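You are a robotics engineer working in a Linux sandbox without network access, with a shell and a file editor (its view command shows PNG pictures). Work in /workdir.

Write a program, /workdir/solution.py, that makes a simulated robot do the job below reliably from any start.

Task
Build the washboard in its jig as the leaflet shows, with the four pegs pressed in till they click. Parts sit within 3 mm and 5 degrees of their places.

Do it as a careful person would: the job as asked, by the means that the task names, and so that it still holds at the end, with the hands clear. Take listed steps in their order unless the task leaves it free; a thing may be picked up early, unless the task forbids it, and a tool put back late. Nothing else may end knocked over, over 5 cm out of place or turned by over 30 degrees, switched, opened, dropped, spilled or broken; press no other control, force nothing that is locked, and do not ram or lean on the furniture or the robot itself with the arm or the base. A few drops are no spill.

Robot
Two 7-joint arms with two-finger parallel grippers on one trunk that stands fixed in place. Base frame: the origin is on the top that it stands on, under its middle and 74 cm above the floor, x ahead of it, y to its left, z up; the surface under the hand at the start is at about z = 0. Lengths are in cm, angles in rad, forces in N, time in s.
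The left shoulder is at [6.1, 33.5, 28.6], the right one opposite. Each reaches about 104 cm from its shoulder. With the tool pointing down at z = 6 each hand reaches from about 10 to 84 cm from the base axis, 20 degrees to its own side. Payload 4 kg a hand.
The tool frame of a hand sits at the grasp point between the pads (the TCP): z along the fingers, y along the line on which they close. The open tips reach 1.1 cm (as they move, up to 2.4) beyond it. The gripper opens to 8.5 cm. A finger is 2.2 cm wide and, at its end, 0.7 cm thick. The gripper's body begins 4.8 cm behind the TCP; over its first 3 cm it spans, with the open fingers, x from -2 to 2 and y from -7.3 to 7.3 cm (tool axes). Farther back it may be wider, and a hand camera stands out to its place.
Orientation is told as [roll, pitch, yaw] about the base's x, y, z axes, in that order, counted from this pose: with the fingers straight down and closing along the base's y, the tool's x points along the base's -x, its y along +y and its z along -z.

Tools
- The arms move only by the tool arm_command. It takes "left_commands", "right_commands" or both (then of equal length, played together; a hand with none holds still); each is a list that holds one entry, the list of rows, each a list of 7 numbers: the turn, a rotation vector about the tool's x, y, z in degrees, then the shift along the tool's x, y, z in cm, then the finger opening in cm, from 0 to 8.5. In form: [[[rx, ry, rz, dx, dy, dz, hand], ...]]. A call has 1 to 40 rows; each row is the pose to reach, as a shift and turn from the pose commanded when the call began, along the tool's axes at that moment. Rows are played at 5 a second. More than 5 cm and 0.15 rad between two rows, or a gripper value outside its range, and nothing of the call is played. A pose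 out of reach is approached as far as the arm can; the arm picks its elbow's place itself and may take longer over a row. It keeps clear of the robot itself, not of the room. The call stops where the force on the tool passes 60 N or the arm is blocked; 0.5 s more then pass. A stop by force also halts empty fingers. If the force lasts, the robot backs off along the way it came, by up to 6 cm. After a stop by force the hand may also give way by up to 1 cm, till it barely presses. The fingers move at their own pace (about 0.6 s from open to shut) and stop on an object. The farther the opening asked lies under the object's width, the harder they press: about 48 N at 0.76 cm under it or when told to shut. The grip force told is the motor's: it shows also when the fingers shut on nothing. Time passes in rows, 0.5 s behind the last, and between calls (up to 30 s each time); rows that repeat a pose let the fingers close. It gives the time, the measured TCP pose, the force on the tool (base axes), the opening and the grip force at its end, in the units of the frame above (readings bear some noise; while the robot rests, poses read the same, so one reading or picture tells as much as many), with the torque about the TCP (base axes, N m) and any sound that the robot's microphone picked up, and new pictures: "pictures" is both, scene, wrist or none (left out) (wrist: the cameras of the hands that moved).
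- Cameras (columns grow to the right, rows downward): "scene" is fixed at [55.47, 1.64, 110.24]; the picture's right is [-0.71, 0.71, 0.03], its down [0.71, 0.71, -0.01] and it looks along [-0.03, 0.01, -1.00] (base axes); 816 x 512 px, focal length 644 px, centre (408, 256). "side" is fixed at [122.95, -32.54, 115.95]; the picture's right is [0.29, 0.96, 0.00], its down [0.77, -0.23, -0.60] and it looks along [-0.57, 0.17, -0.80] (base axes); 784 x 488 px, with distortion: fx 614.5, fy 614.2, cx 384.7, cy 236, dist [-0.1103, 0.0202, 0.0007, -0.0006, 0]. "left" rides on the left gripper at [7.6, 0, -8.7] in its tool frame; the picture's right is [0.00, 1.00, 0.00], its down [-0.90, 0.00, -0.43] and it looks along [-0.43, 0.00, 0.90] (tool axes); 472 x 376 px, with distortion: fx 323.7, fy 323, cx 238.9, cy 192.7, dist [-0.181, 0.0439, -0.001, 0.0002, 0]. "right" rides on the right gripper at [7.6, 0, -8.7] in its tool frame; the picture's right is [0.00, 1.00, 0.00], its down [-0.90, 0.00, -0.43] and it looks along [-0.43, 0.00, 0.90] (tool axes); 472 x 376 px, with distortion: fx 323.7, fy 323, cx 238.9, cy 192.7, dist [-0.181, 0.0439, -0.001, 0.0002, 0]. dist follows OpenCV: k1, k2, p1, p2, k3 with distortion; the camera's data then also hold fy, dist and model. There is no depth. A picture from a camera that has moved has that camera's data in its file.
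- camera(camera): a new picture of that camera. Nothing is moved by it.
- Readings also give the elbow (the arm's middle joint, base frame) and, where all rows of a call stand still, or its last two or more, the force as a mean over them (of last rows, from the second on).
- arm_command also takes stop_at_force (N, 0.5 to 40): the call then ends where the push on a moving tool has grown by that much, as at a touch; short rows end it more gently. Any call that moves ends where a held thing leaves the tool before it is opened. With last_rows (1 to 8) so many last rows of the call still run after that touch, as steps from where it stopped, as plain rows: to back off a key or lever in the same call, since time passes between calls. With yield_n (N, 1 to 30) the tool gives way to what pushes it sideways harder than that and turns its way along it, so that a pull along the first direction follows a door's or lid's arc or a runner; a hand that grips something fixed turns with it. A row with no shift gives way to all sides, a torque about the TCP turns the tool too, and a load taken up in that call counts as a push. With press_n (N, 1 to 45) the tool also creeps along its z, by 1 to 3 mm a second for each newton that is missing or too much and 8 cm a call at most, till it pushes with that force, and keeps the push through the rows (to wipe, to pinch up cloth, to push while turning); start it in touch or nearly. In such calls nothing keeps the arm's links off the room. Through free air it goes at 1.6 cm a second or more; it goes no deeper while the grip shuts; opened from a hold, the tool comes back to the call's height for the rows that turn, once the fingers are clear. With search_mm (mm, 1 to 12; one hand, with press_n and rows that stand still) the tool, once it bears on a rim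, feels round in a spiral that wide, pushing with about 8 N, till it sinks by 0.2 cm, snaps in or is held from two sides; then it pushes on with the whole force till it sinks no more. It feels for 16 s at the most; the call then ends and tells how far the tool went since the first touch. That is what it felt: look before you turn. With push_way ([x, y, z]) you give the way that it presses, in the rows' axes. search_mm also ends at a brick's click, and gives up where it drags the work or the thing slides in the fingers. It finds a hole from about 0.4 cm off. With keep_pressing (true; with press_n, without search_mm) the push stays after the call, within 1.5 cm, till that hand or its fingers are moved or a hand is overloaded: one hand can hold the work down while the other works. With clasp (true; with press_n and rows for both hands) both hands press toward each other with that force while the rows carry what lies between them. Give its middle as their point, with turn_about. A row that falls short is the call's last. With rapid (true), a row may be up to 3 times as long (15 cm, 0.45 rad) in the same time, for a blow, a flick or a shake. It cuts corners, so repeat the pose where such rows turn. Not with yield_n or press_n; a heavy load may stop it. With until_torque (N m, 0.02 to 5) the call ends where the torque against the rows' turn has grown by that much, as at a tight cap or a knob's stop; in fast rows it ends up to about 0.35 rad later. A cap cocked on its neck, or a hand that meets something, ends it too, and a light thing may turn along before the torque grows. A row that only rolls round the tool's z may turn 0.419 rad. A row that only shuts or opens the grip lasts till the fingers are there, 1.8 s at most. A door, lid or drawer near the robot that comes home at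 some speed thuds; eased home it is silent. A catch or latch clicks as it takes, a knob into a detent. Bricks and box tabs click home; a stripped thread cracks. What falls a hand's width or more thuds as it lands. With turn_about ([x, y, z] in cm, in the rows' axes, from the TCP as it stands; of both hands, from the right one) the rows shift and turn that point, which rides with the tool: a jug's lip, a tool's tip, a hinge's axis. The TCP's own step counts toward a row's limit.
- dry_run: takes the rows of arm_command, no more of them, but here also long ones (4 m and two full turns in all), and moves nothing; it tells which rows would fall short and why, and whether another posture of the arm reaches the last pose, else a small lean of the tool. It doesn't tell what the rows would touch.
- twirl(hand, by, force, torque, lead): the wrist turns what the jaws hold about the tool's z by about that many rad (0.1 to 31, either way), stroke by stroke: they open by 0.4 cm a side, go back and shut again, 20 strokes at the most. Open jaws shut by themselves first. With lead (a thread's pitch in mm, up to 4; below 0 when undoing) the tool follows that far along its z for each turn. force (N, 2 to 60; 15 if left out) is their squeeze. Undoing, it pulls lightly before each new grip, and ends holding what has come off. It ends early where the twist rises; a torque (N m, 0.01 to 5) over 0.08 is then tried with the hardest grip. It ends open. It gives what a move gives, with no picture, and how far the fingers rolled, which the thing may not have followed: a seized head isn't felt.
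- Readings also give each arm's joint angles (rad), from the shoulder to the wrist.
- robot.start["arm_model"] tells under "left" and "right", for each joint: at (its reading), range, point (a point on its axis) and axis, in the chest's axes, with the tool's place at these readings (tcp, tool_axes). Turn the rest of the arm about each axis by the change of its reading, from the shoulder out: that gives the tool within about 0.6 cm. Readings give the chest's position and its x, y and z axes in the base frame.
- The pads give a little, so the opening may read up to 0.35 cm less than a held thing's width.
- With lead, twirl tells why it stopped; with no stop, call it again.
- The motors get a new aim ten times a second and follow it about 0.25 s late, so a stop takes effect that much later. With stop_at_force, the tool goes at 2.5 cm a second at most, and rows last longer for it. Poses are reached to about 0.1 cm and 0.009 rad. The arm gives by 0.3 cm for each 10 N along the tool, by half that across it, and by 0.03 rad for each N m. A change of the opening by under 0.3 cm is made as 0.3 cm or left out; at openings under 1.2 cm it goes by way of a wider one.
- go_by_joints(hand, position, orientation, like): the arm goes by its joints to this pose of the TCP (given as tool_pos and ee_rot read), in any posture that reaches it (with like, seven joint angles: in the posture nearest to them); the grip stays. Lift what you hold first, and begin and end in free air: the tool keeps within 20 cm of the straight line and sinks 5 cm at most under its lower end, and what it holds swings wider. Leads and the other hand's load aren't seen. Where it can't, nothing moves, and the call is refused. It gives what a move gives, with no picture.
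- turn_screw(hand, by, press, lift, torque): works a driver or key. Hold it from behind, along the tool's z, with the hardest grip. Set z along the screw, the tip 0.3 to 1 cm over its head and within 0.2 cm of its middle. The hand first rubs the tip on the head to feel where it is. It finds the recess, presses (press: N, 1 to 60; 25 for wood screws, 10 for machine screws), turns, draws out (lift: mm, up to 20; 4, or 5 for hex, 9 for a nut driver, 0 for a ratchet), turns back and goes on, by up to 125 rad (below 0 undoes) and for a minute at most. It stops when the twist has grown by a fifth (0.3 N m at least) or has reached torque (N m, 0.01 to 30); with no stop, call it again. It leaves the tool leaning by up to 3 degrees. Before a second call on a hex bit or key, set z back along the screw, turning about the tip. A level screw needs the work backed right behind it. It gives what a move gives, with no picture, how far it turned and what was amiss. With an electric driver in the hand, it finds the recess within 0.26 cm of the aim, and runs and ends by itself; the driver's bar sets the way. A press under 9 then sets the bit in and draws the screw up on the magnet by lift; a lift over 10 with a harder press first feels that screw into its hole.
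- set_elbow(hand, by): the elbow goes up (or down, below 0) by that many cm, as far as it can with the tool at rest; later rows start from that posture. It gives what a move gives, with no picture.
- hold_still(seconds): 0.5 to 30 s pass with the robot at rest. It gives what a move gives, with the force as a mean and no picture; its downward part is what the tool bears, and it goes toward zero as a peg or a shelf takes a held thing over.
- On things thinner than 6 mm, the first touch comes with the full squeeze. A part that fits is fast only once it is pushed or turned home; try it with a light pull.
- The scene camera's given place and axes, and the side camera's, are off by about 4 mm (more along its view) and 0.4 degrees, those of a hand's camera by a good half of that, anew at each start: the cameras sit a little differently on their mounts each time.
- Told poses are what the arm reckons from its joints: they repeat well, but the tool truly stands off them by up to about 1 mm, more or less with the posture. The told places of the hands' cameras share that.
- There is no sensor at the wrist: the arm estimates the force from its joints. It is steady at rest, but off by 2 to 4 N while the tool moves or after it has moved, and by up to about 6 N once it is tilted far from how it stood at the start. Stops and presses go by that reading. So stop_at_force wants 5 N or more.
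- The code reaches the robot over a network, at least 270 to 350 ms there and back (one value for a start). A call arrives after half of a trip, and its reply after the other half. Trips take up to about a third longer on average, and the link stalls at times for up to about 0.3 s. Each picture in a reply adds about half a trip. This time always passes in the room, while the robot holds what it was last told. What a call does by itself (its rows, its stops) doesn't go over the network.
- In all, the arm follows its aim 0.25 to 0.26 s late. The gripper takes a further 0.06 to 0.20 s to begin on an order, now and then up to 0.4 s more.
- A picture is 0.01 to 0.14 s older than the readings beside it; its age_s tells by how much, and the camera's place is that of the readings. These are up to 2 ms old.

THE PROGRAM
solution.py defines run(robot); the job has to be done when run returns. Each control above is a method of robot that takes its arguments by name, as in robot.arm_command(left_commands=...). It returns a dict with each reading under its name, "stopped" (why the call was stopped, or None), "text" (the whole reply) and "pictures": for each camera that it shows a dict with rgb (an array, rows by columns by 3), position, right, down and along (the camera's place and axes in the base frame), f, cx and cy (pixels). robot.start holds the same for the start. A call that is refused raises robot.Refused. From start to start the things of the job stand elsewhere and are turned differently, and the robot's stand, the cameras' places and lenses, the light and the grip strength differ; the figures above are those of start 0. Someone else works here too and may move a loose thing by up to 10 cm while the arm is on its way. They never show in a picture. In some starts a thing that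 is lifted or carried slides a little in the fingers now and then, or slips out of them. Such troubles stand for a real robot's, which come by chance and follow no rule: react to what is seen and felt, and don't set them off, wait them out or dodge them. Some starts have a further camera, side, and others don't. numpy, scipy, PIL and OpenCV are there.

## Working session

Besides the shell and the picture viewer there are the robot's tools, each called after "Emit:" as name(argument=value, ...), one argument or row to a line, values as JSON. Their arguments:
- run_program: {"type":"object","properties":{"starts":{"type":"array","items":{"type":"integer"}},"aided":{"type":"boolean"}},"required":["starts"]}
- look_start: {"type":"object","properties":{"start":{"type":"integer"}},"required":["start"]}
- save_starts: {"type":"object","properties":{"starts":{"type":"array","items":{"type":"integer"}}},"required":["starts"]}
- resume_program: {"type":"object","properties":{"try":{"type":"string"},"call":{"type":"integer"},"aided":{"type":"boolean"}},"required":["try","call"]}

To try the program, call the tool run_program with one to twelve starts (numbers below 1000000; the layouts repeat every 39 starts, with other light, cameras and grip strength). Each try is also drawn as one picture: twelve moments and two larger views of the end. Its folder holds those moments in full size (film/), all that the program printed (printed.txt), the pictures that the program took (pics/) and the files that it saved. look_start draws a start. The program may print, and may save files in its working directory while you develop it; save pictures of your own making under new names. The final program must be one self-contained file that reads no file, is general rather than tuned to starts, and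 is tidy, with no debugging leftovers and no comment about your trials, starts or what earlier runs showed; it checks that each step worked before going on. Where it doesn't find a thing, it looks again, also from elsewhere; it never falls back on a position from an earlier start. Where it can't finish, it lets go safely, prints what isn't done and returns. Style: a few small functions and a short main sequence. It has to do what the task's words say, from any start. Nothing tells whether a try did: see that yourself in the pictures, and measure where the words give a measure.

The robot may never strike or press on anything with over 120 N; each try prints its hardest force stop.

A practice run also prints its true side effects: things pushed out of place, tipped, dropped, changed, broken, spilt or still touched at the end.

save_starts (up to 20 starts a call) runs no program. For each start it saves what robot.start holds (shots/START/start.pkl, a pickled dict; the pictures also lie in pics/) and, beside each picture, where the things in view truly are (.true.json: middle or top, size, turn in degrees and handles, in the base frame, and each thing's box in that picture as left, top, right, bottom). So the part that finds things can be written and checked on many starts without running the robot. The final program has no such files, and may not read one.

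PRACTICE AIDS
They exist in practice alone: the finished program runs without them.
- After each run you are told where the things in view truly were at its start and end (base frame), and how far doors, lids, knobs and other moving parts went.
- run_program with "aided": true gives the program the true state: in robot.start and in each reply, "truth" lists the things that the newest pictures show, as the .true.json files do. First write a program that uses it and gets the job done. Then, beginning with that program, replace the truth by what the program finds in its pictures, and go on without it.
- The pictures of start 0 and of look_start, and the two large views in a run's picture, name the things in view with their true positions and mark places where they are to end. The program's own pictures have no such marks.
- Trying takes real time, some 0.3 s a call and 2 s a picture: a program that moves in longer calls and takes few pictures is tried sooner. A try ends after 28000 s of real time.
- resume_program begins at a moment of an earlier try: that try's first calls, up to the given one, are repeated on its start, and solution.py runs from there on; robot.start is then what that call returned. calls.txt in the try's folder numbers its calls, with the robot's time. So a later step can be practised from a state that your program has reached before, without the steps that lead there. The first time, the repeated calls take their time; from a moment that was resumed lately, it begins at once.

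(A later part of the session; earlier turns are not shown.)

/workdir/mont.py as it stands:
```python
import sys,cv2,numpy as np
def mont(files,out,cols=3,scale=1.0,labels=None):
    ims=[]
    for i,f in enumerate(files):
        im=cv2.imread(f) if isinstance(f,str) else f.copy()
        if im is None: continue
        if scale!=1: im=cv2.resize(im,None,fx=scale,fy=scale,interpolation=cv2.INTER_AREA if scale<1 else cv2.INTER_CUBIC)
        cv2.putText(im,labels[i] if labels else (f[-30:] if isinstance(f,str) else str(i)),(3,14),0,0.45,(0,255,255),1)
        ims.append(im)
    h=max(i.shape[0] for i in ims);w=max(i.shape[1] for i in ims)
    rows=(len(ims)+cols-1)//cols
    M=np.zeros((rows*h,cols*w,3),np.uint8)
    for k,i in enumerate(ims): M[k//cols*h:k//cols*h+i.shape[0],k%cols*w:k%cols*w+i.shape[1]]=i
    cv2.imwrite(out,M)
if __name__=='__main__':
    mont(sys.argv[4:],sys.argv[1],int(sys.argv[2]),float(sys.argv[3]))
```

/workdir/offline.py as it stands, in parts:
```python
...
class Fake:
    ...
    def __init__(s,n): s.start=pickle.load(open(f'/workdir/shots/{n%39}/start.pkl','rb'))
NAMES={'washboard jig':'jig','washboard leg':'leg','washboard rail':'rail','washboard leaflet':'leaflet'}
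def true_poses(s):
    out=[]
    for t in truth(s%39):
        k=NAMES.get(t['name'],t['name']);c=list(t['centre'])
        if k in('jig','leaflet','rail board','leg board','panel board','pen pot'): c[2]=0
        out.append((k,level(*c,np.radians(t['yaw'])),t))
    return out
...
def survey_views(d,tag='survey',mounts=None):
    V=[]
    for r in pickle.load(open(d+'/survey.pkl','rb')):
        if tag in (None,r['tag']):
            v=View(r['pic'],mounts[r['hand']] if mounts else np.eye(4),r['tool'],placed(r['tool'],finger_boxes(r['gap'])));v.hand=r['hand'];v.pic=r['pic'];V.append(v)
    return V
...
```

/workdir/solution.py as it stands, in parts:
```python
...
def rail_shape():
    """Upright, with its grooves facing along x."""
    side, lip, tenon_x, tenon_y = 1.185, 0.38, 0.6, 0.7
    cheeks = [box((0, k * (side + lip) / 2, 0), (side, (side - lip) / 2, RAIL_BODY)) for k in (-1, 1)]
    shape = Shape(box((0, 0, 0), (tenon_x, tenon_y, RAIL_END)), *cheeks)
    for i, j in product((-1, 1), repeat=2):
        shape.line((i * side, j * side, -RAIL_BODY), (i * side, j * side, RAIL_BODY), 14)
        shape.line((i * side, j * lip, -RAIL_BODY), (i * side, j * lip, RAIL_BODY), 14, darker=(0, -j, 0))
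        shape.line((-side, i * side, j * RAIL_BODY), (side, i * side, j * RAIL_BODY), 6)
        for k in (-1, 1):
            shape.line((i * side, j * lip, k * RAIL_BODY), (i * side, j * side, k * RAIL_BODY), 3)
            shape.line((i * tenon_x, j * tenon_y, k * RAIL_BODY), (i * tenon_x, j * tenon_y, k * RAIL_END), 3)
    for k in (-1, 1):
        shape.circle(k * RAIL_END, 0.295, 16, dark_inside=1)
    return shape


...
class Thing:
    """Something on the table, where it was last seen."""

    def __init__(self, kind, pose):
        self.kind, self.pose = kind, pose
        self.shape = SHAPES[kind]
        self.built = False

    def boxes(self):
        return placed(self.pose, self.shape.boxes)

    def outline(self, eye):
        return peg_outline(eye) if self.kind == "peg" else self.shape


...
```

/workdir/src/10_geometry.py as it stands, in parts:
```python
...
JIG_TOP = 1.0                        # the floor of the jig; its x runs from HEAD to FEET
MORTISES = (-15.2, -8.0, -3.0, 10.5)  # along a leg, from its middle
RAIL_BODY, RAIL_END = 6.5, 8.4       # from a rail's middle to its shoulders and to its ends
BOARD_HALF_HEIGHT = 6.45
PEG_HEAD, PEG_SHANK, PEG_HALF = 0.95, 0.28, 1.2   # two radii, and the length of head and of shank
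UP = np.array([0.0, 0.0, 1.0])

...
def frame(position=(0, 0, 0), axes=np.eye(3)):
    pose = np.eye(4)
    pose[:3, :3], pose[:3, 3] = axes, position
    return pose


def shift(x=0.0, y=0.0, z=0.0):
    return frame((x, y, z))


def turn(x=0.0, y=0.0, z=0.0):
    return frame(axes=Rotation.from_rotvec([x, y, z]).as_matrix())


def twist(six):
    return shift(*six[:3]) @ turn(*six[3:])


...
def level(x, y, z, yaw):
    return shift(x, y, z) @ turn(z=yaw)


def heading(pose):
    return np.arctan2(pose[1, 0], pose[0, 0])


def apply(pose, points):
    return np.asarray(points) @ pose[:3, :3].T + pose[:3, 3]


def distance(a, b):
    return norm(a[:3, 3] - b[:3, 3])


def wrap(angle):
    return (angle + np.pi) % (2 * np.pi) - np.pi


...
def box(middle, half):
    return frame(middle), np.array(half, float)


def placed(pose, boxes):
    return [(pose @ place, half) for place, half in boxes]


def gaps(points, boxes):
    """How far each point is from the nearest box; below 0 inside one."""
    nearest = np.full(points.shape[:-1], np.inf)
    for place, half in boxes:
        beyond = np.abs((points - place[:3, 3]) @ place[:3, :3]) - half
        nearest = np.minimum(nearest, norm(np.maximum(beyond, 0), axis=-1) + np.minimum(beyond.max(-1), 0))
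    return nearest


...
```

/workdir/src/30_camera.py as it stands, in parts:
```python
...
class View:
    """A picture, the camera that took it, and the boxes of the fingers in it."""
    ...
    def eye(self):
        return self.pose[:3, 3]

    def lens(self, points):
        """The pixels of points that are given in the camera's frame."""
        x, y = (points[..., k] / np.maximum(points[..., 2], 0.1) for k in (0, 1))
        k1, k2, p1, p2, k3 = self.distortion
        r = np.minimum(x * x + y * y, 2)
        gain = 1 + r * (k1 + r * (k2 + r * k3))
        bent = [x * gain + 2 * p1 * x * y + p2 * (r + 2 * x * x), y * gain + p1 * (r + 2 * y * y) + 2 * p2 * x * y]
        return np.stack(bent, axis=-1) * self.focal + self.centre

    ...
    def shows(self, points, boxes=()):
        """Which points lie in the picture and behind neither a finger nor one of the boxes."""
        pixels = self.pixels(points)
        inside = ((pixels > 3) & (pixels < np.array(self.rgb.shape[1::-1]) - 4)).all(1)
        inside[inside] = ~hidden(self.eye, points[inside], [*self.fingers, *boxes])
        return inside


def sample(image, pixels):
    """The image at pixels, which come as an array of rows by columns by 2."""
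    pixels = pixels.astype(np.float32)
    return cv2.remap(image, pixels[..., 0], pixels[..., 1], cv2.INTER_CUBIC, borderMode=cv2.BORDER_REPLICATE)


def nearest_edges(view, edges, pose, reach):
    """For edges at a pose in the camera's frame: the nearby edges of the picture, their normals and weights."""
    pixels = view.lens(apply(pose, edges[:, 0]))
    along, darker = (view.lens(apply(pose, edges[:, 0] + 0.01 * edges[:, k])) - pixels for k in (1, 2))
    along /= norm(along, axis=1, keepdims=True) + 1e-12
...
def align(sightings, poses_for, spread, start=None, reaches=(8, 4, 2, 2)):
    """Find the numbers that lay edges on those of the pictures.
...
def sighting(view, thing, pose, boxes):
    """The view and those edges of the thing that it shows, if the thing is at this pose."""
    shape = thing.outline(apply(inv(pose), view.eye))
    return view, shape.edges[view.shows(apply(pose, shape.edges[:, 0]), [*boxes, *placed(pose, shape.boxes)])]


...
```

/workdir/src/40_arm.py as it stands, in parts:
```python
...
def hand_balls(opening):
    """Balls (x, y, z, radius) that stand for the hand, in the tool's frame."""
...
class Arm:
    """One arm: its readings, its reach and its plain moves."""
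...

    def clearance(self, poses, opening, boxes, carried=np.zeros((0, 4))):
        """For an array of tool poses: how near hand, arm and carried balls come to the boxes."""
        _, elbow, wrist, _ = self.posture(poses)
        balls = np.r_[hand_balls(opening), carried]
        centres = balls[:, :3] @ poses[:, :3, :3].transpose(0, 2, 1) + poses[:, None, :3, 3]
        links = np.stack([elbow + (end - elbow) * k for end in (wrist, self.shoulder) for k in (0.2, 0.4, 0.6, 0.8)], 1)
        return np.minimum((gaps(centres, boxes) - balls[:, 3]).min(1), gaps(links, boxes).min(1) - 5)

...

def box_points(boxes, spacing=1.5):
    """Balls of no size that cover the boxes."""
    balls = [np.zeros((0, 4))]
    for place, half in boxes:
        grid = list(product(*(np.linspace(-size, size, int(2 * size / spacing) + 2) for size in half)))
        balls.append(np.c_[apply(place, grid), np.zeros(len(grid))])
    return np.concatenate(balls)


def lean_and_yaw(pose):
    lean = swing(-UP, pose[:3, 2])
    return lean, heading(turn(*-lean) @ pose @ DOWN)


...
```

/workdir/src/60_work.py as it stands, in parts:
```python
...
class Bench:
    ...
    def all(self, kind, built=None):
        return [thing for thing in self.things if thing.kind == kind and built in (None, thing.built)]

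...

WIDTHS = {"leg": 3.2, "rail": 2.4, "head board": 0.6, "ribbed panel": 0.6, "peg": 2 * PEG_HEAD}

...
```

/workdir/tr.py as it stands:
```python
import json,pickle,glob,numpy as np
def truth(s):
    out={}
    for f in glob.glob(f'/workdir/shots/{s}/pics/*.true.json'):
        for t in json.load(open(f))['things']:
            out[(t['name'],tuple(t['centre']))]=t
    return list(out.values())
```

```bash
cd /workdir && cat > src/20_shapes.py <<'EOF'
# ---------------------------------------------------------------- shapes


class Shape:
    """Boxes that stand for a thing, and points on its edges, each with the edge's direction and darker side."""

    def __init__(self, *boxes):
        self.boxes = list(boxes)
        self.edges = np.zeros((0, 3, 3))

    def add(self, points, along, darker=(0, 0, 0)):
        self.edges = np.r_[self.edges, np.stack(np.broadcast_arrays(points, along, darker), axis=1)]

    def line(self, start, end, count, darker=(0, 0, 0)):
        along = np.subtract(end, start)
        self.add(np.linspace(start, end, count + 2)[1:-1], along / norm(along), darker)

    def rectangle(self, middle, half_x, half_y, counts, dark_inside=0):
        x, y, z = middle
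        for side in (-1, 1):
            dark = -side * dark_inside
            self.line((x - half_x, y + side * half_y, z), (x + half_x, y + side * half_y, z), counts[0], (0, dark, 0))
            self.line((x + side * half_x, y - half_y, z), (x + side * half_x, y + half_y, z), counts[1], (dark, 0, 0))

    def circle(self, z, radius, count, dark_inside=0):
        angles = np.linspace(0, 2 * np.pi, count, endpoint=False)
        outward = np.c_[np.cos(angles), np.sin(angles), np.zeros(count)]
        self.add(radius * outward + z * UP, np.cross(UP, outward), -dark_inside * outward)

    def seen_from(self, eye):
        return self.edges


class Plate(Shape):
    """A plate on the table, known by its outline."""

    def __init__(self, half_x, half_y, top, dark, *boxes):
        super().__init__(box((0, 0, top / 2), (half_x, half_y, top / 2)), *boxes)
        self.dark = dark
        self.rectangle((0, 0, top), half_x, half_y, (int(2.5 * half_x) + 5, int(2.5 * half_y) + 5), dark_inside=1)

    def seen_from(self, eye):
        edges = self.edges.copy()
        edges[np.sum((eye - edges[:, 0]) * edges[:, 2], axis=1) < 0, 0, 2] = 0
        edges[:, 2] *= self.dark
        return edges


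class Peg(Shape):
    """Head up, with its neck at the origin; known by its outline."""

    def __init__(self):
        heads = [(turn(z=yaw) @ shift(z=PEG_HALF / 2), np.array([0.88, 0.37, PEG_HALF / 2]))
                 for yaw in np.arange(4) * np.pi / 4]
        super().__init__(*heads, box((0, 0, -PEG_HALF / 2), (PEG_SHANK, PEG_SHANK, PEG_HALF / 2)))

    @staticmethod
    def holds(points, spare=0.0):
        radius = np.where(points[..., 2] > -spare, PEG_HEAD, PEG_SHANK)
        return (np.abs(points[..., 2]) < PEG_HALF + spare) & (norm(points[..., :2], axis=-1) < radius + spare)

    def seen_from(self, eye):
        shape = Shape()
        for radius, end, count in ((PEG_HEAD, PEG_HALF, 32), (PEG_SHANK, -PEG_HALF, 12)):
            shape.circle(end, radius - 0.02, count)
            for side in (-1, 1):
                angle = np.arctan2(eye[1], eye[0]) + side * np.arccos(min(1, radius / norm(eye[:2])))
                edge = radius * np.array([np.cos(angle), np.sin(angle), 0])
                shape.line(edge, edge + end * UP, 6)
        shape.circle(0, PEG_HEAD - 0.02, 32)
        points = shape.edges[:, 0]
        rays = (eye - points) / norm(eye - points, axis=1, keepdims=True)
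        depths = np.linspace(-2.5, 2.5, 51)[:, None, None]
        return shape.edges[~self.holds(points + depths * rays, -0.04).any(0)]


def jig_shape():
    stops = [box((x, y, 1.5), (1.5, 0.4, 0.5)) for x in (-11.6, 13.5) for y in (-2.15, 2.15)]
    ends = [box((x, 0, 1.5), (0.4, 1.5, 0.5)) for x in (-17.55, 17.55)]
    return Plate(19, 4, JIG_TOP, True, *stops, *ends)


def leg_shape():
    shape = Shape(box((0, 0, 0), (17, 1.6, 1)))
    shape.rectangle((0, 0, 1), 17, 1.6, (44, 5))
    for x in MORTISES:
        shape.rectangle((x, 0, 1), 0.675, 0.775, (5, 5), dark_inside=1)
    return shape


def rail_shape():
    """Upright, with its grooves facing along x."""
    side, lip, tenon_x, tenon_y = 1.185, 0.38, 0.6, 0.7
    cheeks = [box((0, k * (side + lip) / 2, 0), (side, (side - lip) / 2, RAIL_BODY)) for k in (-1, 1)]
    shape = Shape(box((0, 0, 0), (tenon_x, tenon_y, RAIL_END)), *cheeks)
    for i, j in product((-1, 1), repeat=2):
        shape.line((i * side, j * side, -RAIL_BODY), (i * side, j * side, RAIL_BODY), 14)
        shape.line((i * side, j * lip, -RAIL_BODY), (i * side, j * lip, RAIL_BODY), 14, darker=(0, -j, 0))
        shape.line((-side, i * side, j * RAIL_BODY), (side, i * side, j * RAIL_BODY), 6)
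        for k in (-1, 1):
            shape.line((i * side, j * lip, k * RAIL_BODY), (i * side, j * side, k * RAIL_BODY), 3)
            shape.line((i * tenon_x, j * tenon_y, k * RAIL_BODY), (i * tenon_x, j * tenon_y, k * RAIL_END), 3)
    for k in (-1, 1):
        shape.circle(k * RAIL_END, 0.295, 16, dark_inside=1)
    return shape


def board_shape(half_width, half_thickness):
    shape = Shape(box((0, 0, 0), (half_width, half_thickness, BOARD_HALF_HEIGHT)))
    for k in (-1, 1):
        shape.rectangle((0, 0, k * BOARD_HALF_HEIGHT), half_width, half_thickness, (16, 3))
        for j in (-1, 1):
            corner = np.array([k * half_width, j * half_thickness, 0])
            shape.line(corner - BOARD_HALF_HEIGHT * UP, corner + BOARD_HALF_HEIGHT * UP, 16)
    return shape


def rail_tray_shape():
    holders = [box((x, y, top / 2), (half, half, top / 2))
               for x, half, top in ((-3.2, 1.6, 2.9), (3.6, 1.1, 2.2)) for y in HOLDERS]
    return Plate(6.5, 12, TRAY_TOP, False, *holders)


def leaflet_shape():
    """A sheet that leans toward y over its base plate."""
    sheet = shift(0, -2.9, 13.3) @ turn(x=-0.47), np.array([22, 1.2, 15.6])
    return Shape(sheet, box((0, 0, 0), (22, 10.7, 1)), box((0, 3, 9), (14, 6, 9)))


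def pad_shape():
    """The pads of the open fingers, in the tool's frame."""
    shape = Shape()
    for k in (-1, 1):
        shape.line((1.125, k * 4.39, -2.5), (1.125, k * 4.39, 0.6), 12, darker=(0, -k, 0))
        shape.line((1.125, k * 4.9, -2.5), (1.125, k * 4.9, -0.2), 10, darker=(0, k, 0))
        shape.line((1.125, k * 4.4, -2.74), (1.125, k * 4.9, -2.74), 4)
        shape.line((-1.125, k * 4.275, -2.5), (-1.125, k * 4.275, 0.6), 12, darker=(0, k, 0))
        shape.line((-0.7, k * 4.275, 1.06), (0.6, k * 4.275, 1.06), 6, darker=(0, 0, -1))
    return shape


PADS = pad_shape()
SHAPES = {"jig": jig_shape(), "leg": leg_shape(), "rail": rail_shape(), "peg": Peg(),
          "head board": board_shape(2.95, 0.3), "ribbed panel": board_shape(6.1, 0.25),
          "rail tray": rail_tray_shape(), "leg tray": Plate(18.5, 6, TRAY_TOP, False), "leaflet": leaflet_shape()}


class Thing:
    """Something on the table, where it was last seen."""

    def __init__(self, kind, pose):
        self.kind, self.pose = kind, pose
        self.shape = SHAPES[kind]
        self.built = False

    def boxes(self):
        return placed(self.pose, self.shape.boxes)


EOF
python3 - <<'EOF'
p='src/10_geometry.py';s=open(p).read()
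s=s.replace("UP = np.array([0.0, 0.0, 1.0])","TRAY_TOP = 0.8                       # the parts are laid out on trays\nHOLDERS = (-9.6, -3.2, 3.2, 9.6)     # along the rail tray, from its middle\nUP = np.array([0.0, 0.0, 1.0])")
open(p,'w').write(s)
p='src/30_camera.py';s=open(p).read()
s=s.replace("""    shape = thing.outline(apply(inv(pose), view.eye))
    return view, shape.edges[view.shows(apply(pose, shape.edges[:, 0]), [*boxes, *placed(pose, shape.boxes)])]""","""    edges = thing.shape.seen_from(apply(inv(pose), view.eye))
    return view, edges[view.shows(apply(pose, edges[:, 0]), [*boxes, *placed(pose, thing.shape.boxes)])]""")
open(p,'w').write(s)
p='offline.py';s=open(p).read()
s=s.replace("'washboard leaflet':'leaflet'}","'washboard leaflet':'leaflet','rail board':'rail tray','leg board':'leg tray'}").replace("'rail board','leg board','panel board'","'rail tray','leg tray','panel board'")
open(p,'w').write(s)
EOF
cat > src/50_find.py <<'EOF'
# ---------------------------------------------------------------- finding things

CELL = 1 / 3                                    # of the maps that things are looked for in
DARK, RED, GREY, PALE = (-1, 0, 0), (1, -1, 0), (-1, 0, 1), (-1, 1, 0)   # weights of log red, green and blue


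def ring(inner, outer, heights, counts, x=0.0):
    """Pairs of points, one on an inner and one on an outer rectangle."""
    pairs = []
    for z, side in product(heights, (-1, 1)):
        pairs += [((x + k, side * inner[1], z), (x + k, side * outer[1], z))
                  for k in np.linspace(-inner[0], inner[0], counts[0] + 2)[1:-1]]
        pairs += [((x + side * inner[0], k, z), (x + side * outer[0], k, z))
                  for k in np.linspace(-inner[1], inner[1], counts[1] + 2)[1:-1]]
    return pairs


# For each kind: pairs of points above the table, of which the first has more of a tint than the second,
# that tint and by how much, the height of the thing's frame, and the turns to try.
LOOKS = {
    "jig": (ring((18.2, 3.2), (19.8, 4.8), [0.5], (10, 4))
            + [((x, 3, 1), (x, -3, 1)) for x in (-16.8, -16, -15.2, -14.4, 14.8, 15.6, 16.4, 17.2)], DARK, 0.5, 0, 180),
    "leg": (sum((ring((0.2, 0.25), (1.15, 1.2), [2.8], (1, 1), x) for x in MORTISES), []), DARK, 0.9, 1.8, 240),
    "rail": (ring((0, 0), (0.55, 0.55), [17.8], (1, 1)), DARK, 0.7, 9.4, 1),
    "head board": (ring((2.4, 0), (3.8, 2.5), [5, 9, 13], (3, 1)), RED, 0.4, 7.3, 72),
    "ribbed panel": (ring((5.5, 0), (7, 2.5), [5, 9, 13], (4, 1)), GREY, 0.3, 7.3, 72),
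    "rail tray": (ring((5.9, 11.4), (7.1, 12.6), [0.6], (6, 10)), PALE, 0.12, 0, 120),
    "leg tray": (ring((17.9, 5.4), (19.1, 6.6), [0.6], (14, 5)), PALE, 0.12, 0, 120),
    "leaflet": (ring((19.5, 8.2), (22.5, 11.2), [0], (8, 4))
                + [((x, 3.2, 25), (x, 3.2 + side * 6, 25)) for x in range(-18, 19, 6) for side in (-1, 1)],
                GREY, 0.3, 0, 90),
}


def tint_map(views, tint, ground, z):
    """The tint at a grid of points of one height, as most views have it; NaN where none shows it."""
    points = np.dstack([ground, np.full(ground.shape[:2], z)])
    layers = []
    for view in views:
        pixels = view.pixels(points)
        layer = sample(view.tinted(tint), pixels)
        layer[np.abs(apply(inv(view.pose), points)[..., 2]) < 1] = np.nan
        layers.append(layer)
    layers = np.sort(layers, axis=0)
    count = np.isfinite(layers).sum(0, keepdims=True)
    return np.mean([np.take_along_axis(layers, np.maximum(k, 0) // 2, 0)[0] for k in (count - 1, count)], axis=0)


def scan(views, looks, middle, half, count):
    """The level poses in a rectangle of the table where the views have these looks most, with their scores."""
    pairs, tint, contrast, height, turns = looks
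    pairs = np.array(pairs, float)
    margin = int(norm(pairs[..., :2], axis=-1).max() / CELL) + 2
    rows, columns = (int(2 * size / CELL) for size in half)
    corner = np.subtract(middle, half)
    ground = corner + CELL * (np.dstack(np.indices((rows + 2 * margin, columns + 2 * margin))) - margin)
    maps = {z: tint_map(views, tint, ground, z) / contrast for z in np.unique(pairs[..., 2])}
    best, best_yaw = np.full((rows, columns), -1.0), np.zeros((rows, columns))
    for yaw in np.arange(turns) * 2 * np.pi / turns:
        cells = np.rint(apply(turn(z=yaw), pairs)[..., :2] / CELL).astype(int) + margin
        score = np.zeros((rows, columns), np.float32)
        for z, ends in zip(pairs[:, 0, 2], cells):
            more, less = (maps[z][i:i + rows, j:j + columns] for i, j in ends)
            score += np.fmin(np.fmax(more - less, 0), 1)
        best_yaw[score > best] = yaw
        best = np.maximum(best, score)
    peaks = np.argwhere(best == cv2.dilate(best, np.ones((9, 9))))
    peaks = sorted(map(tuple, peaks), key=lambda peak: -best[peak])[:count]
    return [(level(*corner + CELL * np.array(peak), height, best_yaw[peak]), best[peak] / len(pairs)) for peak in peaks]


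EOF
python3 - <<'EOF'
p='src/50_find.py';s=open(p).read()
s=s.replace("""    layers = []
    for view in views:
        pixels = view.pixels(points)
        layer = sample(view.tinted(tint), pixels)
        layer[np.abs(apply(inv(view.pose), points)[..., 2]) < 1] = np.nan
        layers.append(layer)
    layers = np.sort(layers, axis=0)
""","""    layers = np.sort([sample(view.tinted(tint), view.pixels(points)) for view in views], axis=0)
""")
open(p,'w').write(s)
p='src/30_camera.py';s=open(p).read()
s=s.replace('''        return inside


def sample''','''        return inside

    def tinted(self, tint):
        """The picture as a weighted sum of its log colours, less their wider mean; NaN on its rim and the fingers."""
        clear = np.pad(np.ones(np.subtract(self.rgb.shape[:2], 2), np.float32), 1)
        for one in self.fingers:
            cv2.fillConvexPoly(clear, cv2.convexHull(self.pixels(box_points([one])[:, :3]).astype(np.int32)), 0)
        tinted = np.log(self.rgb + 8) @ np.float32(tint)
        mean = cv2.blur(tinted * clear, (151, 151)) / (cv2.blur(clear, (151, 151)) + 1e-6)
        return np.where(clear > 0, tinted - mean, np.nan)


def sample''')
open(p,'w').write(s)
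EOF
cat > t_scan.py <<'EOF'
from offline import *
kinds=sys.argv[2:] or list(LOOKS)
for d in sorted(glob.glob('runs/%s*'%sys.argv[1])):
    s=int(d.split('start')[1]);V=survey_views(d);T=true_poses(s)
    for k in kinds:
        t0=time.time();C=scan(V,LOOKS[k],(45,-5),(40,50),30);out=[];used=set()
        for kk,p,t in T:
            if kk!=k: continue
            i=int(np.argmin([distance(c,p) for c,_ in C]));c,sc=C[i];used.add(i)
            e=np.degrees(wrap(heading(c)-heading(p)))
            out.append('#%d %.2f d%.1f y%.0f'%(i,sc,distance(c,p),e))
        o=[(i,c,sc) for i,(c,sc) in enumerate(C) if i not in used and all(distance(c,C[j][0])>6 for j in used)][:1]
        print(s,k,' | '.join(out),' other',['#%d %.2f %s'%(i,sc,c[:2,3].round()) for i,c,sc in o],'%.1fs'%(time.time()-t0))
EOF
python3 t_scan.py 014
```

```text
0 jig #0 0.73 d0.6 y1  other ['#1 0.48 [ 26. -45.]'] 1.0s
0 leg #0 1.00 d0.3 y-0 | #1 0.99 d0.2 y-0  other ['#3 0.55 [54.  2.]'] 0.6s
0 rail #14 0.91 d0.3 y-135 | #5 1.00 d0.4 y-135 | #4 1.00 d0.3 y-135 | #4 1.00 d6.5 y-135  other ['#0 1.00 [ 16. -16.]'] 0.1s
0 head board #0 0.92 d0.9 y-6  other ['#1 0.35 [ 31. -16.]'] 0.5s
0 ribbed panel #27 0.42 d14.4 y-141  other ['#0 0.56 [34.  2.]'] 0.6s
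0 rail tray #2 0.50 d0.3 y0  other ['#0 0.58 [ 37. -28.]'] 0.6s
0 leg tray #5 0.41 d4.4 y-179  other ['#0 0.58 [41. -6.]'] 0.7s
0 leaflet #0 0.63 d1.5 y5  other ['#1 0.63 [46.  0.]'] 0.7s
11 jig #0 0.64 d0.2 y1  other ['#1 0.43 [ 44. -12.]'] 1.0s
11 leg #1 0.97 d0.2 y0 | #0 0.98 d0.2 y0  other ['#2 0.54 [64. -9.]'] 0.6s
11 rail #20 0.67 d6.1 y-90 | #20 0.67 d0.3 y-90 | #12 0.85 d0.4 y-90 | #12 0.85 d6.8 y-90  other ['#0 1.00 [ 12. -23.]'] 0.1s
11 head board #0 0.94 d0.5 y4  other ['#1 0.47 [26.  2.]'] 0.4s
11 ribbed panel #0 0.79 d0.9 y-1  other ['#1 0.76 [ 33. -16.]'] 0.5s
11 rail tray #12 0.45 d0.2 y-177  other ['#0 0.53 [11. 11.]'] 0.6s
11 leg tray #12 0.40 d4.2 y179  other ['#0 0.57 [43. -4.]'] 0.7s
11 leaflet #8 0.50 d1.6 y-2  other ['#0 0.56 [ 48. -11.]'] 0.6s
17 jig #0 0.71 d0.0 y0  other ['#3 0.44 [10.  4.]'] 1.0s
17 leg #0 1.00 d0.2 y0 | #1 0.97 d0.3 y0  other ['#5 0.51 [ 50. -31.]'] 0.6s
17 rail #9 0.99 d14.2 y-90 | #9 0.99 d7.9 y-90 | #9 0.99 d2.3 y-90 | #25 0.77 d0.2 y-90  other ['#0 1.00 [ 10. -13.]'] 0.1s
17 head board #0 0.90 d0.5 y0  other ['#1 0.29 [29.  7.]'] 0.5s
17 ribbed panel #0 0.81 d0.3 y0  other ['#1 0.67 [32. 18.]'] 0.6s
17 rail tray #7 0.41 d0.2 y3  other ['#0 0.48 [49.  4.]'] 0.5s
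17 leg tray #4 0.44 d4.3 y-180  other ['#0 0.58 [44. -3.]'] 0.7s
17 leaflet #7 0.53 d1.6 y-1  other ['#0 0.63 [41. -4.]'] 0.7s
23 jig #0 0.74 d0.0 y0  other ['#1 0.49 [60. -7.]'] 1.1s
23 leg #0 0.97 d0.4 y0 | #1 0.89 d0.2 y-0  other ['#3 0.55 [ 62. -11.]'] 0.6s
23 rail #0 0.99 d0.3 y-90 | #19 0.77 d2.0 y-90 | #19 0.77 d4.4 y-90 | #5 0.94 d0.2 y-90  other ['#1 0.98 [50. 15.]'] 0.1s
23 head board #0 0.93 d0.8 y-2  other ['#1 0.38 [ 48. -31.]'] 0.5s
23 ribbed panel #0 0.73 d0.6 y3  other ['#1 0.63 [21. 25.]'] 0.5s
23 rail tray #8 0.44 d0.6 y-180  other ['#0 0.51 [19. -4.]'] 0.6s
23 leg tray #13 0.38 d0.2 y0  other ['#0 0.59 [39.  2.]'] 0.7s
23 leaflet #5 0.51 d1.0 y-1  other ['#0 0.62 [46.  4.]'] 0.8s
3 jig #0 0.72 d0.0 y0  other ['#3 0.42 [ 40. -10.]'] 1.1s
3 leg #0 1.00 d0.1 y-1 | #1 0.99 d0.2 y-1  other ['#3 0.53 [ 54. -22.]'] 0.6s
3 rail #3 1.00 d0.2 y-90 | #16 0.90 d0.2 y-90 | #22 0.82 d0.2 y-90 | #11 0.99 d0.2 y-90  other ['#0 1.00 [  6. -24.]'] 0.1s
3 head board #0 0.91 d0.7 y2  other ['#1 0.43 [  5. -28.]'] 0.4s
3 ribbed panel #0 0.64 d0.7 y2  other ['#1 0.60 [44. -9.]'] 0.5s
3 rail tray #3 0.48 d0.2 y0  other ['#0 0.57 [44. 10.]'] 0.6s
3 leg tray #6 0.43 d3.1 y2  other ['#0 0.57 [39.  2.]'] 0.7s
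3 leaflet #16 0.44 d0.8 y3  other ['#0 0.62 [46.  4.]'] 0.6s
5 jig #0 0.74 d0.3 y1  other ['#3 0.45 [52.  5.]'] 1.0s
5 leg #0 1.00 d0.0 y-0 | #1 0.99 d0.2 y-0  other ['#2 0.56 [58. -0.]'] 0.6s
5 rail #14 0.86 d0.2 y-135 | #25 0.73 d6.4 y-135 | #25 0.73 d3.6 y-135 | #25 0.73 d8.2 y-135  other ['#0 1.00 [ 38. -28.]'] 0.1s
5 head board #0 0.91 d0.2 y0  other ['#1 0.33 [ 70. -24.]'] 0.4s
5 ribbed panel #19 0.41 d1.2 y0  other ['#0 0.66 [ 36. -41.]'] 0.5s
5 rail tray #0 0.48 d0.1 y0  other ['#1 0.48 [ 32. -20.]'] 0.6s
5 leg tray #6 0.43 d4.2 y-0  other ['#0 0.57 [43. -4.]'] 0.7s
5 leaflet   other ['#0 0.56 [ 24. -20.]'] 0.7s
```

```bash
cd /workdir && python3 - <<'EOF'
from offline import *
ims=[]
for s in (5,17):
    V=survey_views(f'runs/014_start{s}')
    g=np.array([85,50])-CELL*np.dstack(np.indices((250,320)))
    for t,z,c in((DARK,17.8,1),(RED,13,.3),(GREY,9,.6),(PALE,.6,.3),((0,0,1),24,1)):
        m=tint_map(V,t,g,z);ims.append(cv2.cvtColor(np.clip(np.nan_to_num(m,nan=-9)/c*110+128,0,255).astype(np.uint8),cv2.COLOR_GRAY2BGR))
mont(ims,'v/a.png',5,1.2)
EOF
```

```text
(no output)
```

View /workdir/v/a.png

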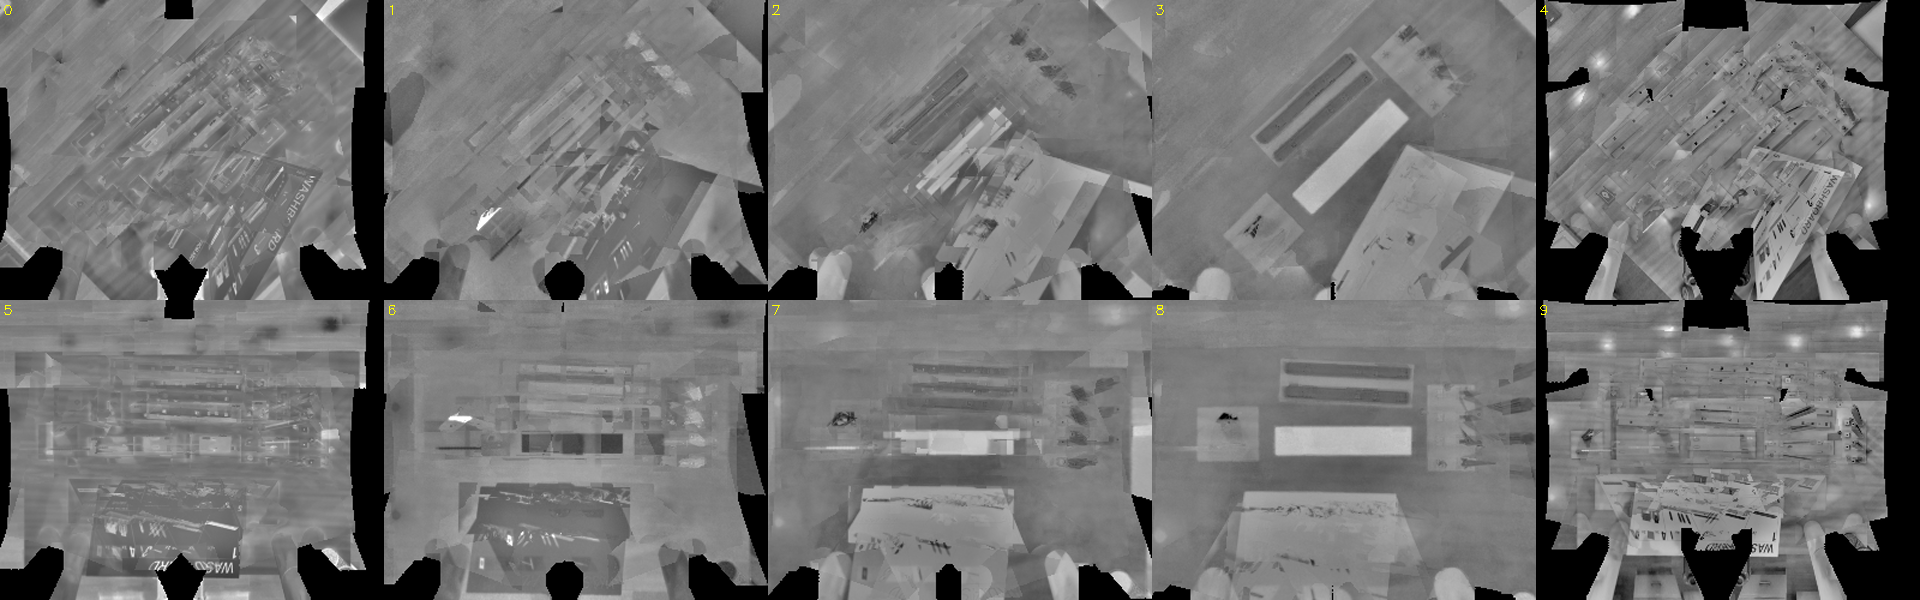

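```bash
cd /workdir && cat > src/50_find.py <<'EOF'
# ---------------------------------------------------------------- finding things

CELL = 1 / 3                                    # of the maps that things are looked for in
DARK, RED, GREY, PALE = (-1, 0, 0), (1, -1, 0), (-1, 0, 1), (-1, 1, 0)   # weights of log red, green and blue


def ring(inner, outer, z, counts, x=0.0, y=0.0):
    """Pairs of points, one on an inner and one on an outer rectangle."""
    pairs = []
    for side in (-1, 1):
        pairs += [((x + k, y + side * inner[1], z), (x + k, y + side * outer[1], z))
                  for k in np.linspace(-inner[0], inner[0], counts[0] + 2)[1:-1]]
        pairs += [((x + side * inner[0], y + k, z), (x + side * outer[0], y + k, z))
                  for k in np.linspace(-inner[1], inner[1], counts[1] + 2)[1:-1]]
    return pairs


def cue(tint, contrast, share, *pairs):
    """In each pair of points the first has more of the tint, by about the contrast, in this share of the views."""
    return tint, contrast, share, np.concatenate(pairs).astype(float)


LABELS = [((x, 3, 1), (x, -3, 1)) for x in (-16.8, -16, -15.2, -14.4, 14.8, 15.6, 16.4, 17.2)]
LOOKS = {   # for each kind: the height of its frame, how many turns to try, and its cues
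    "jig": (0, 180, cue(DARK, 0.5, 0.5, ring((18.2, 3.2), (19.8, 4.8), 0.5, (10, 4)), LABELS)),
    "leg": (1.8, 240, cue(DARK, 0.9, 0.5, *(ring((0.2, 0.25), (1.15, 1.2), 2.8, (1, 1), x) for x in MORTISES))),
    "head board": (7.3, 72, cue(RED, 0.4, 0.5, *(ring((2.4, 0), (3.8, 2.5), z, (3, 1)) for z in (5, 9, 13)))),
    "leaflet": (0, 90, cue(GREY, 0.4, 0.8, ring((19.5, 8.2), (22.5, 11.2), 0, (8, 4)),
                           *(ring((19.5, 0), (23, 6), z, (counts, 1), y=z / 2 - 9.4) for z, counts in ((8, 0), (16, 0), (24, 6))))),
    "ribbed panel": (7.3, 72, cue(GREY, 0.3, 0.8, *(ring((5.5, 0), (7, 2.5), z, (4, 1)) for z in (5, 9, 13)))),
    "rail": (9.4, 1, cue(DARK, 0.7, 0.6, ring((0, 0), (0.55, 0.55), 17.8, (1, 1))),
             cue(RED, 0.15, 0.9, *(ring((0.3, 0.3), (2.6, 2.6), z, (1, 1)) for z in (5, 10, 15)))),
    "rail tray": (0, 120, cue(PALE, 0.1, 0.5, ring((5.9, 11.4), (7.1, 12.6), 0.6, (6, 10)))),
    "leg tray": (0, 120, cue(PALE, 0.1, 0.5, ring((17.9, 5.4), (19.1, 6.6), 0.6, (14, 5)))),
}


def tint_map(views, tinted, points, share):
    """The tint that a share of the views has at a grid of points; NaN where none shows them."""
    layers = np.sort([sample(image, view.pixels(points)) for view, image in zip(views, tinted)], axis=0)
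    rank = np.maximum(np.isfinite(layers).sum(0, keepdims=True) - 1, 0) * (1 - share)
    return np.mean([np.take_along_axis(layers, k.astype(int), 0)[0] for k in (rank, rank + 0.5)], axis=0)


def scan(views, looks, middle, half, known, count):
    """The level poses in a rectangle of the table that best have these looks, with their scores from 0 to 1."""
    height, turns, *cues = looks
    yaws = np.arange(turns) * 2 * np.pi / turns
    corner, (rows, columns) = np.subtract(middle, half), (int(2 * size / CELL) for size in half)
    scores = np.zeros((turns, rows, columns), np.float32)
    for tint, contrast, share, pairs in cues:
        margin = int(norm(pairs[..., :2], axis=-1).max() / CELL) + 2
        ground = corner + CELL * (np.dstack(np.indices((rows + 2 * margin, columns + 2 * margin))) - margin)
        tinted = [view.tinted(tint, known) / contrast for view in views]
        for z in np.unique(pairs[..., 2]):
            plane = tint_map(views, tinted, np.dstack([ground, np.full(ground.shape[:2], z)]), share)
            for yaw, score in zip(yaws, scores):
                for ends in np.rint(apply(turn(z=yaw), pairs[pairs[:, 0, 2] == z])[..., :2] / CELL).astype(int) + margin:
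                    more, less = (plane[i:i + rows, j:j + columns] for i, j in ends)
                    score += np.fmin(np.fmax(more - less, 0), 1) / (len(pairs) * len(cues))
    best = scores.max(0)
    peaks = sorted(np.argwhere(best == cv2.dilate(best, np.ones((9, 9)))).tolist(), key=lambda peak: -best[tuple(peak)])
    return [(level(*corner + CELL * np.array([i, j]), height, yaws[scores[:, i, j].argmax()]), best[i, j])
            for i, j in peaks[:count]]


EOF
python3 - <<'EOF'
p='src/30_camera.py';s=open(p).read()
s=s.replace('''    def tinted(self, tint):
        """The picture as a weighted sum of its log colours, less their wider mean; NaN on its rim and the fingers."""''','''    def tinted(self, tint, boxes):
        """A weighted sum of the log colours, less its wider mean; NaN on the picture's rim, the fingers and the boxes."""''')
s=s.replace("        for one in self.fingers:\n            cv2.fillConvexPoly(clear, cv2.convexHull(self.pixels(box_points([one])[:, :3]).astype(np.int32)), 0)","        for one in [*self.fingers, *boxes]:\n            cv2.fillConvexPoly(clear, cv2.convexHull(self.pixels(box_points([one], 4)).astype(np.int32)), 0)")
s=s.replace("""        x, y = (points[..., k] / np.maximum(points[..., 2], 0.1) for k in (0, 1))
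        k1, k2, p1, p2, k3 = self.distortion
        r = np.minimum(x * x + y * y, 2)""","""        depth = np.maximum(points[..., 2], norm(points[..., :2], axis=-1) / 3 + 0.01)
        x, y = points[..., 0] / depth, points[..., 1] / depth
        k1, k2, p1, p2, k3 = self.distortion
        r = np.minimum(x * x + y * y, 2)""")
open(p,'w').write(s)
p='src/40_arm.py';s=open(p).read()
i=s.index("def box_points");j=s.index("def lean_and_yaw")
s=s[:i]+s[j:]
s=s.replace("carried=np.zeros((0, 4))):","carried=np.zeros((0, 3))):").replace("balls = np.r_[hand_balls(opening), carried]","balls = np.r_[hand_balls(opening), np.pad(carried, ((0, 0), (0, 1)))]").replace("how near hand, arm and carried balls","how near hand, arm and carried points")
open(p,'w').write(s)
p='src/10_geometry.py';s=open(p).read()
s=s.replace('''def gaps(points''','''def box_points(boxes, spacing=1.5):
    """Points that fill the boxes."""
    grids = [apply(place, list(product(*(np.linspace(-size, size, int(2 * size / spacing) + 2) for size in half))))
             for place, half in boxes]
    return np.concatenate([np.zeros((0, 3)), *grids])


def gaps(points''')
open(p,'w').write(s)
EOF
cat > t_scan.py <<'EOF'
from offline import *
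kinds=sys.argv[2:] or list(LOOKS)
for d in sorted(glob.glob('runs/%s*'%sys.argv[1])):
    s=int(d.split('start')[1]);V=survey_views(d);T=true_poses(s);known=[]
    for k in LOOKS:
        t0=time.time();C=scan(V,LOOKS[k],(45,-5),(40,50),known,30) if k in kinds or k=='leaflet' else [];out=[];used=set()
        for kk,p,t in T:
            if kk!=k: continue
            if k!='leaflet': known+=Thing(k,p).boxes()
            if not C: continue
            i=int(np.argmin([distance(c,p) for c,_ in C]));c,sc=C[i];used.add(i)
            e=np.degrees(wrap(heading(c)-heading(p)))
            out.append('#%d %.2f d%.1f'%(i,sc,distance(c,p))+(' y%.0f'%e if k!='rail' else ''))
        if k=='leaflet': known+=Thing(k,C[0][0]).boxes()
        o=[(i,c,sc) for i,(c,sc) in enumerate(C) if i not in used and all(distance(c,C[j][0])>6 for j in used)][:1]
        if k in kinds: print(s,k,' | '.join(out),' other',['#%d %.2f %s'%(i,sc,c[:2,3].round()) for i,c,sc in o],'%.1fs'%(time.time()-t0))
EOF
python3 t_scan.py 014 leaflet 'ribbed panel' rail 'rail tray' 'leg tray' | sort -k2,3 -s
```

```text
5 leaflet   other ['#0 0.61 [ 22. -19.]'] 1.2s
0 leaflet #0 0.62 d0.8 y1  other ['#1 0.47 [ 24. -19.]'] 1.5s
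11 leaflet #0 0.62 d0.8 y-2  other ['#2 0.45 [22. -9.]'] 1.1s
17 leaflet #0 0.55 d0.5 y3  other ['#1 0.40 [12. 17.]'] 1.3s
23 leaflet #0 0.54 d1.0 y-1  other ['#3 0.36 [15. 16.]'] 1.1s
3 leaflet #0 0.54 d1.1 y3  other ['#1 0.41 [29. -4.]'] 1.3s
0 leg tray #0 0.43 d0.4 y1  other ['#1 0.34 [13. 25.]'] 0.7s
11 leg tray #0 0.33 d0.5 y2  other ['#1 0.28 [45. 38.]'] 0.9s
17 leg tray #0 0.43 d0.0 y0  other ['#1 0.26 [49. 39.]'] 0.7s
23 leg tray #0 0.56 d0.2 y0  other ['#2 0.36 [56. 11.]'] 0.9s
3 leg tray #0 0.30 d0.3 y-1  other ['#1 0.25 [  5. -35.]'] 0.8s
5 leg tray #0 0.50 d0.1 y-0  other ['#1 0.38 [ 20. -45.]'] 0.7s
0 rail #0 0.86 d0.3 | #1 0.77 d0.4 | #2 0.73 d0.3 | #9 0.47 d1.3  other ['#3 0.61 [ 76. -43.]'] 0.4s
23 rail #0 0.84 d0.3 | #1 0.72 d0.2 | #2 0.64 d0.2 | #3 0.58 d0.2  other ['#4 0.49 [ 52. -22.]'] 0.4s
3 rail #0 0.84 d0.2 | #2 0.72 d0.1 | #1 0.77 d0.2 | #3 0.70 d0.3  other ['#4 0.55 [ 43. -16.]'] 0.4s
5 rail #1 0.68 d0.2 | #2 0.63 d0.1 | #0 0.69 d0.1 | #8 0.46 d0.3  other ['#3 0.54 [8. 7.]'] 0.4s
11 rail #2 0.59 d0.3 | #3 0.57 d0.3 | #6 0.51 d0.4 | #10 0.44 d0.3  other ['#0 0.63 [ 54. -24.]'] 0.4s
17 rail #2 0.57 d0.2 | #0 0.63 d0.1 | #6 0.46 d0.3 | #7 0.45 d0.2  other ['#1 0.59 [ 11. -48.]'] 0.4s
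0 rail tray #0 0.67 d0.3 y0  other ['#2 0.36 [56.  2.]'] 0.7s
11 rail tray #0 0.59 d0.2 y0  other ['#3 0.33 [47. 32.]'] 0.7s
17 rail tray #0 0.57 d0.2 y0  other ['#3 0.35 [ 62. -11.]'] 0.7s
23 rail tray #0 0.61 d0.2 y-180  other ['#1 0.47 [44. 36.]'] 0.7s
3 rail tray #0 0.67 d0.2 y-180  other ['#5 0.32 [44. 38.]'] 0.6s
5 rail tray #0 0.68 d0.3 y0  other ['#2 0.43 [60.  0.]'] 0.6s
0 ribbed panel #15 0.39 d0.6 y-1  other ['#0 0.50 [ 5. 30.]'] 0.6s
11 ribbed panel #0 0.72 d0.9 y-1  other ['#1 0.64 [ 43. -35.]'] 0.6s
17 ribbed panel #0 0.77 d0.3 y0  other ['#1 0.58 [  5. -30.]'] 0.7s
23 ribbed panel #3 0.58 d0.3 y-177  other ['#0 0.69 [ 44. -30.]'] 0.6s
3 ribbed panel #1 0.63 d0.4 y-178  other ['#0 0.64 [ 44. -31.]'] 0.6s
5 ribbed panel #4 0.46 d0.5 y0  other ['#0 0.52 [ 10. -31.]'] 0.7s
```

```bash
cd /workdir && cat > t_pads.py <<'EOF'
from offline import *
for s in range(39):
    r=Fake(s)
    for h in('left','right'):
        a=Arm(r,h);v=View(r.start['pictures'][h])
        x,sup=align([(v,PADS.edges)],lambda x:[inv(a.camera@twist(x))],[.25]*3+[.005]*3,None,(16,12,8,4,2,2))
        if sup[:3].min()<.6 or s in(0,3,5,11,17,23): print(s,h,x[:3],x[3:]*1000,sup)
EOF
python3 t_pads.py
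```

```text
0 left [-0.05 -0.01 -0.16] [0.56 2.34 1.14] [1. 1. 1. 1. 1. 1.]
0 right [ 0.06  0.04 -0.13] [-1.62 -1.85 -0.5 ] [0.99 1.   1.   1.   0.99 0.99]
3 left [ 0.01  0.19 -0.07] [-0.44 -1.13 -2.95] [0.91 0.96 0.96 0.97 0.91 0.88]
3 right [-0.07 -0.22 -0.12] [-1.73  0.58 -0.38] [0.95 1.   0.93 0.98 0.92 0.99]
5 left [0.01 0.03 0.1 ] [-2.06  0.76 -2.05] [1. 1. 1. 1. 1. 1.]
5 right [ 0.09 -0.28  0.29] [-3.62  1.55 -1.  ] [1. 1. 1. 1. 1. 1.]
11 left [-0.1  -0.09  0.06] [0.67 1.88 2.15] [0.9  0.96 0.96 0.97 0.91 0.88]
11 right [ 0.1   0.04 -0.17] [-0.91  4.75  1.62] [1. 1. 1. 1. 1. 1.]
17 left [ 0.05  0.01 -0.14] [1.09 1.51 4.56] [1. 1. 1. 1. 1. 1.]
17 right [0.21 0.2  0.2 ] [-1.01 -0.34 -3.72] [1. 1. 1. 1. 1. 1.]
23 left [ 0.03 -0.24 -0.47] [ 2.37 -0.02  1.25] [1. 1. 1. 1. 1. 1.]
23 right [-0.02  0.01 -0.06] [-3.79  0.83  1.19] [1. 1. 1. 1. 1. 1.]
```

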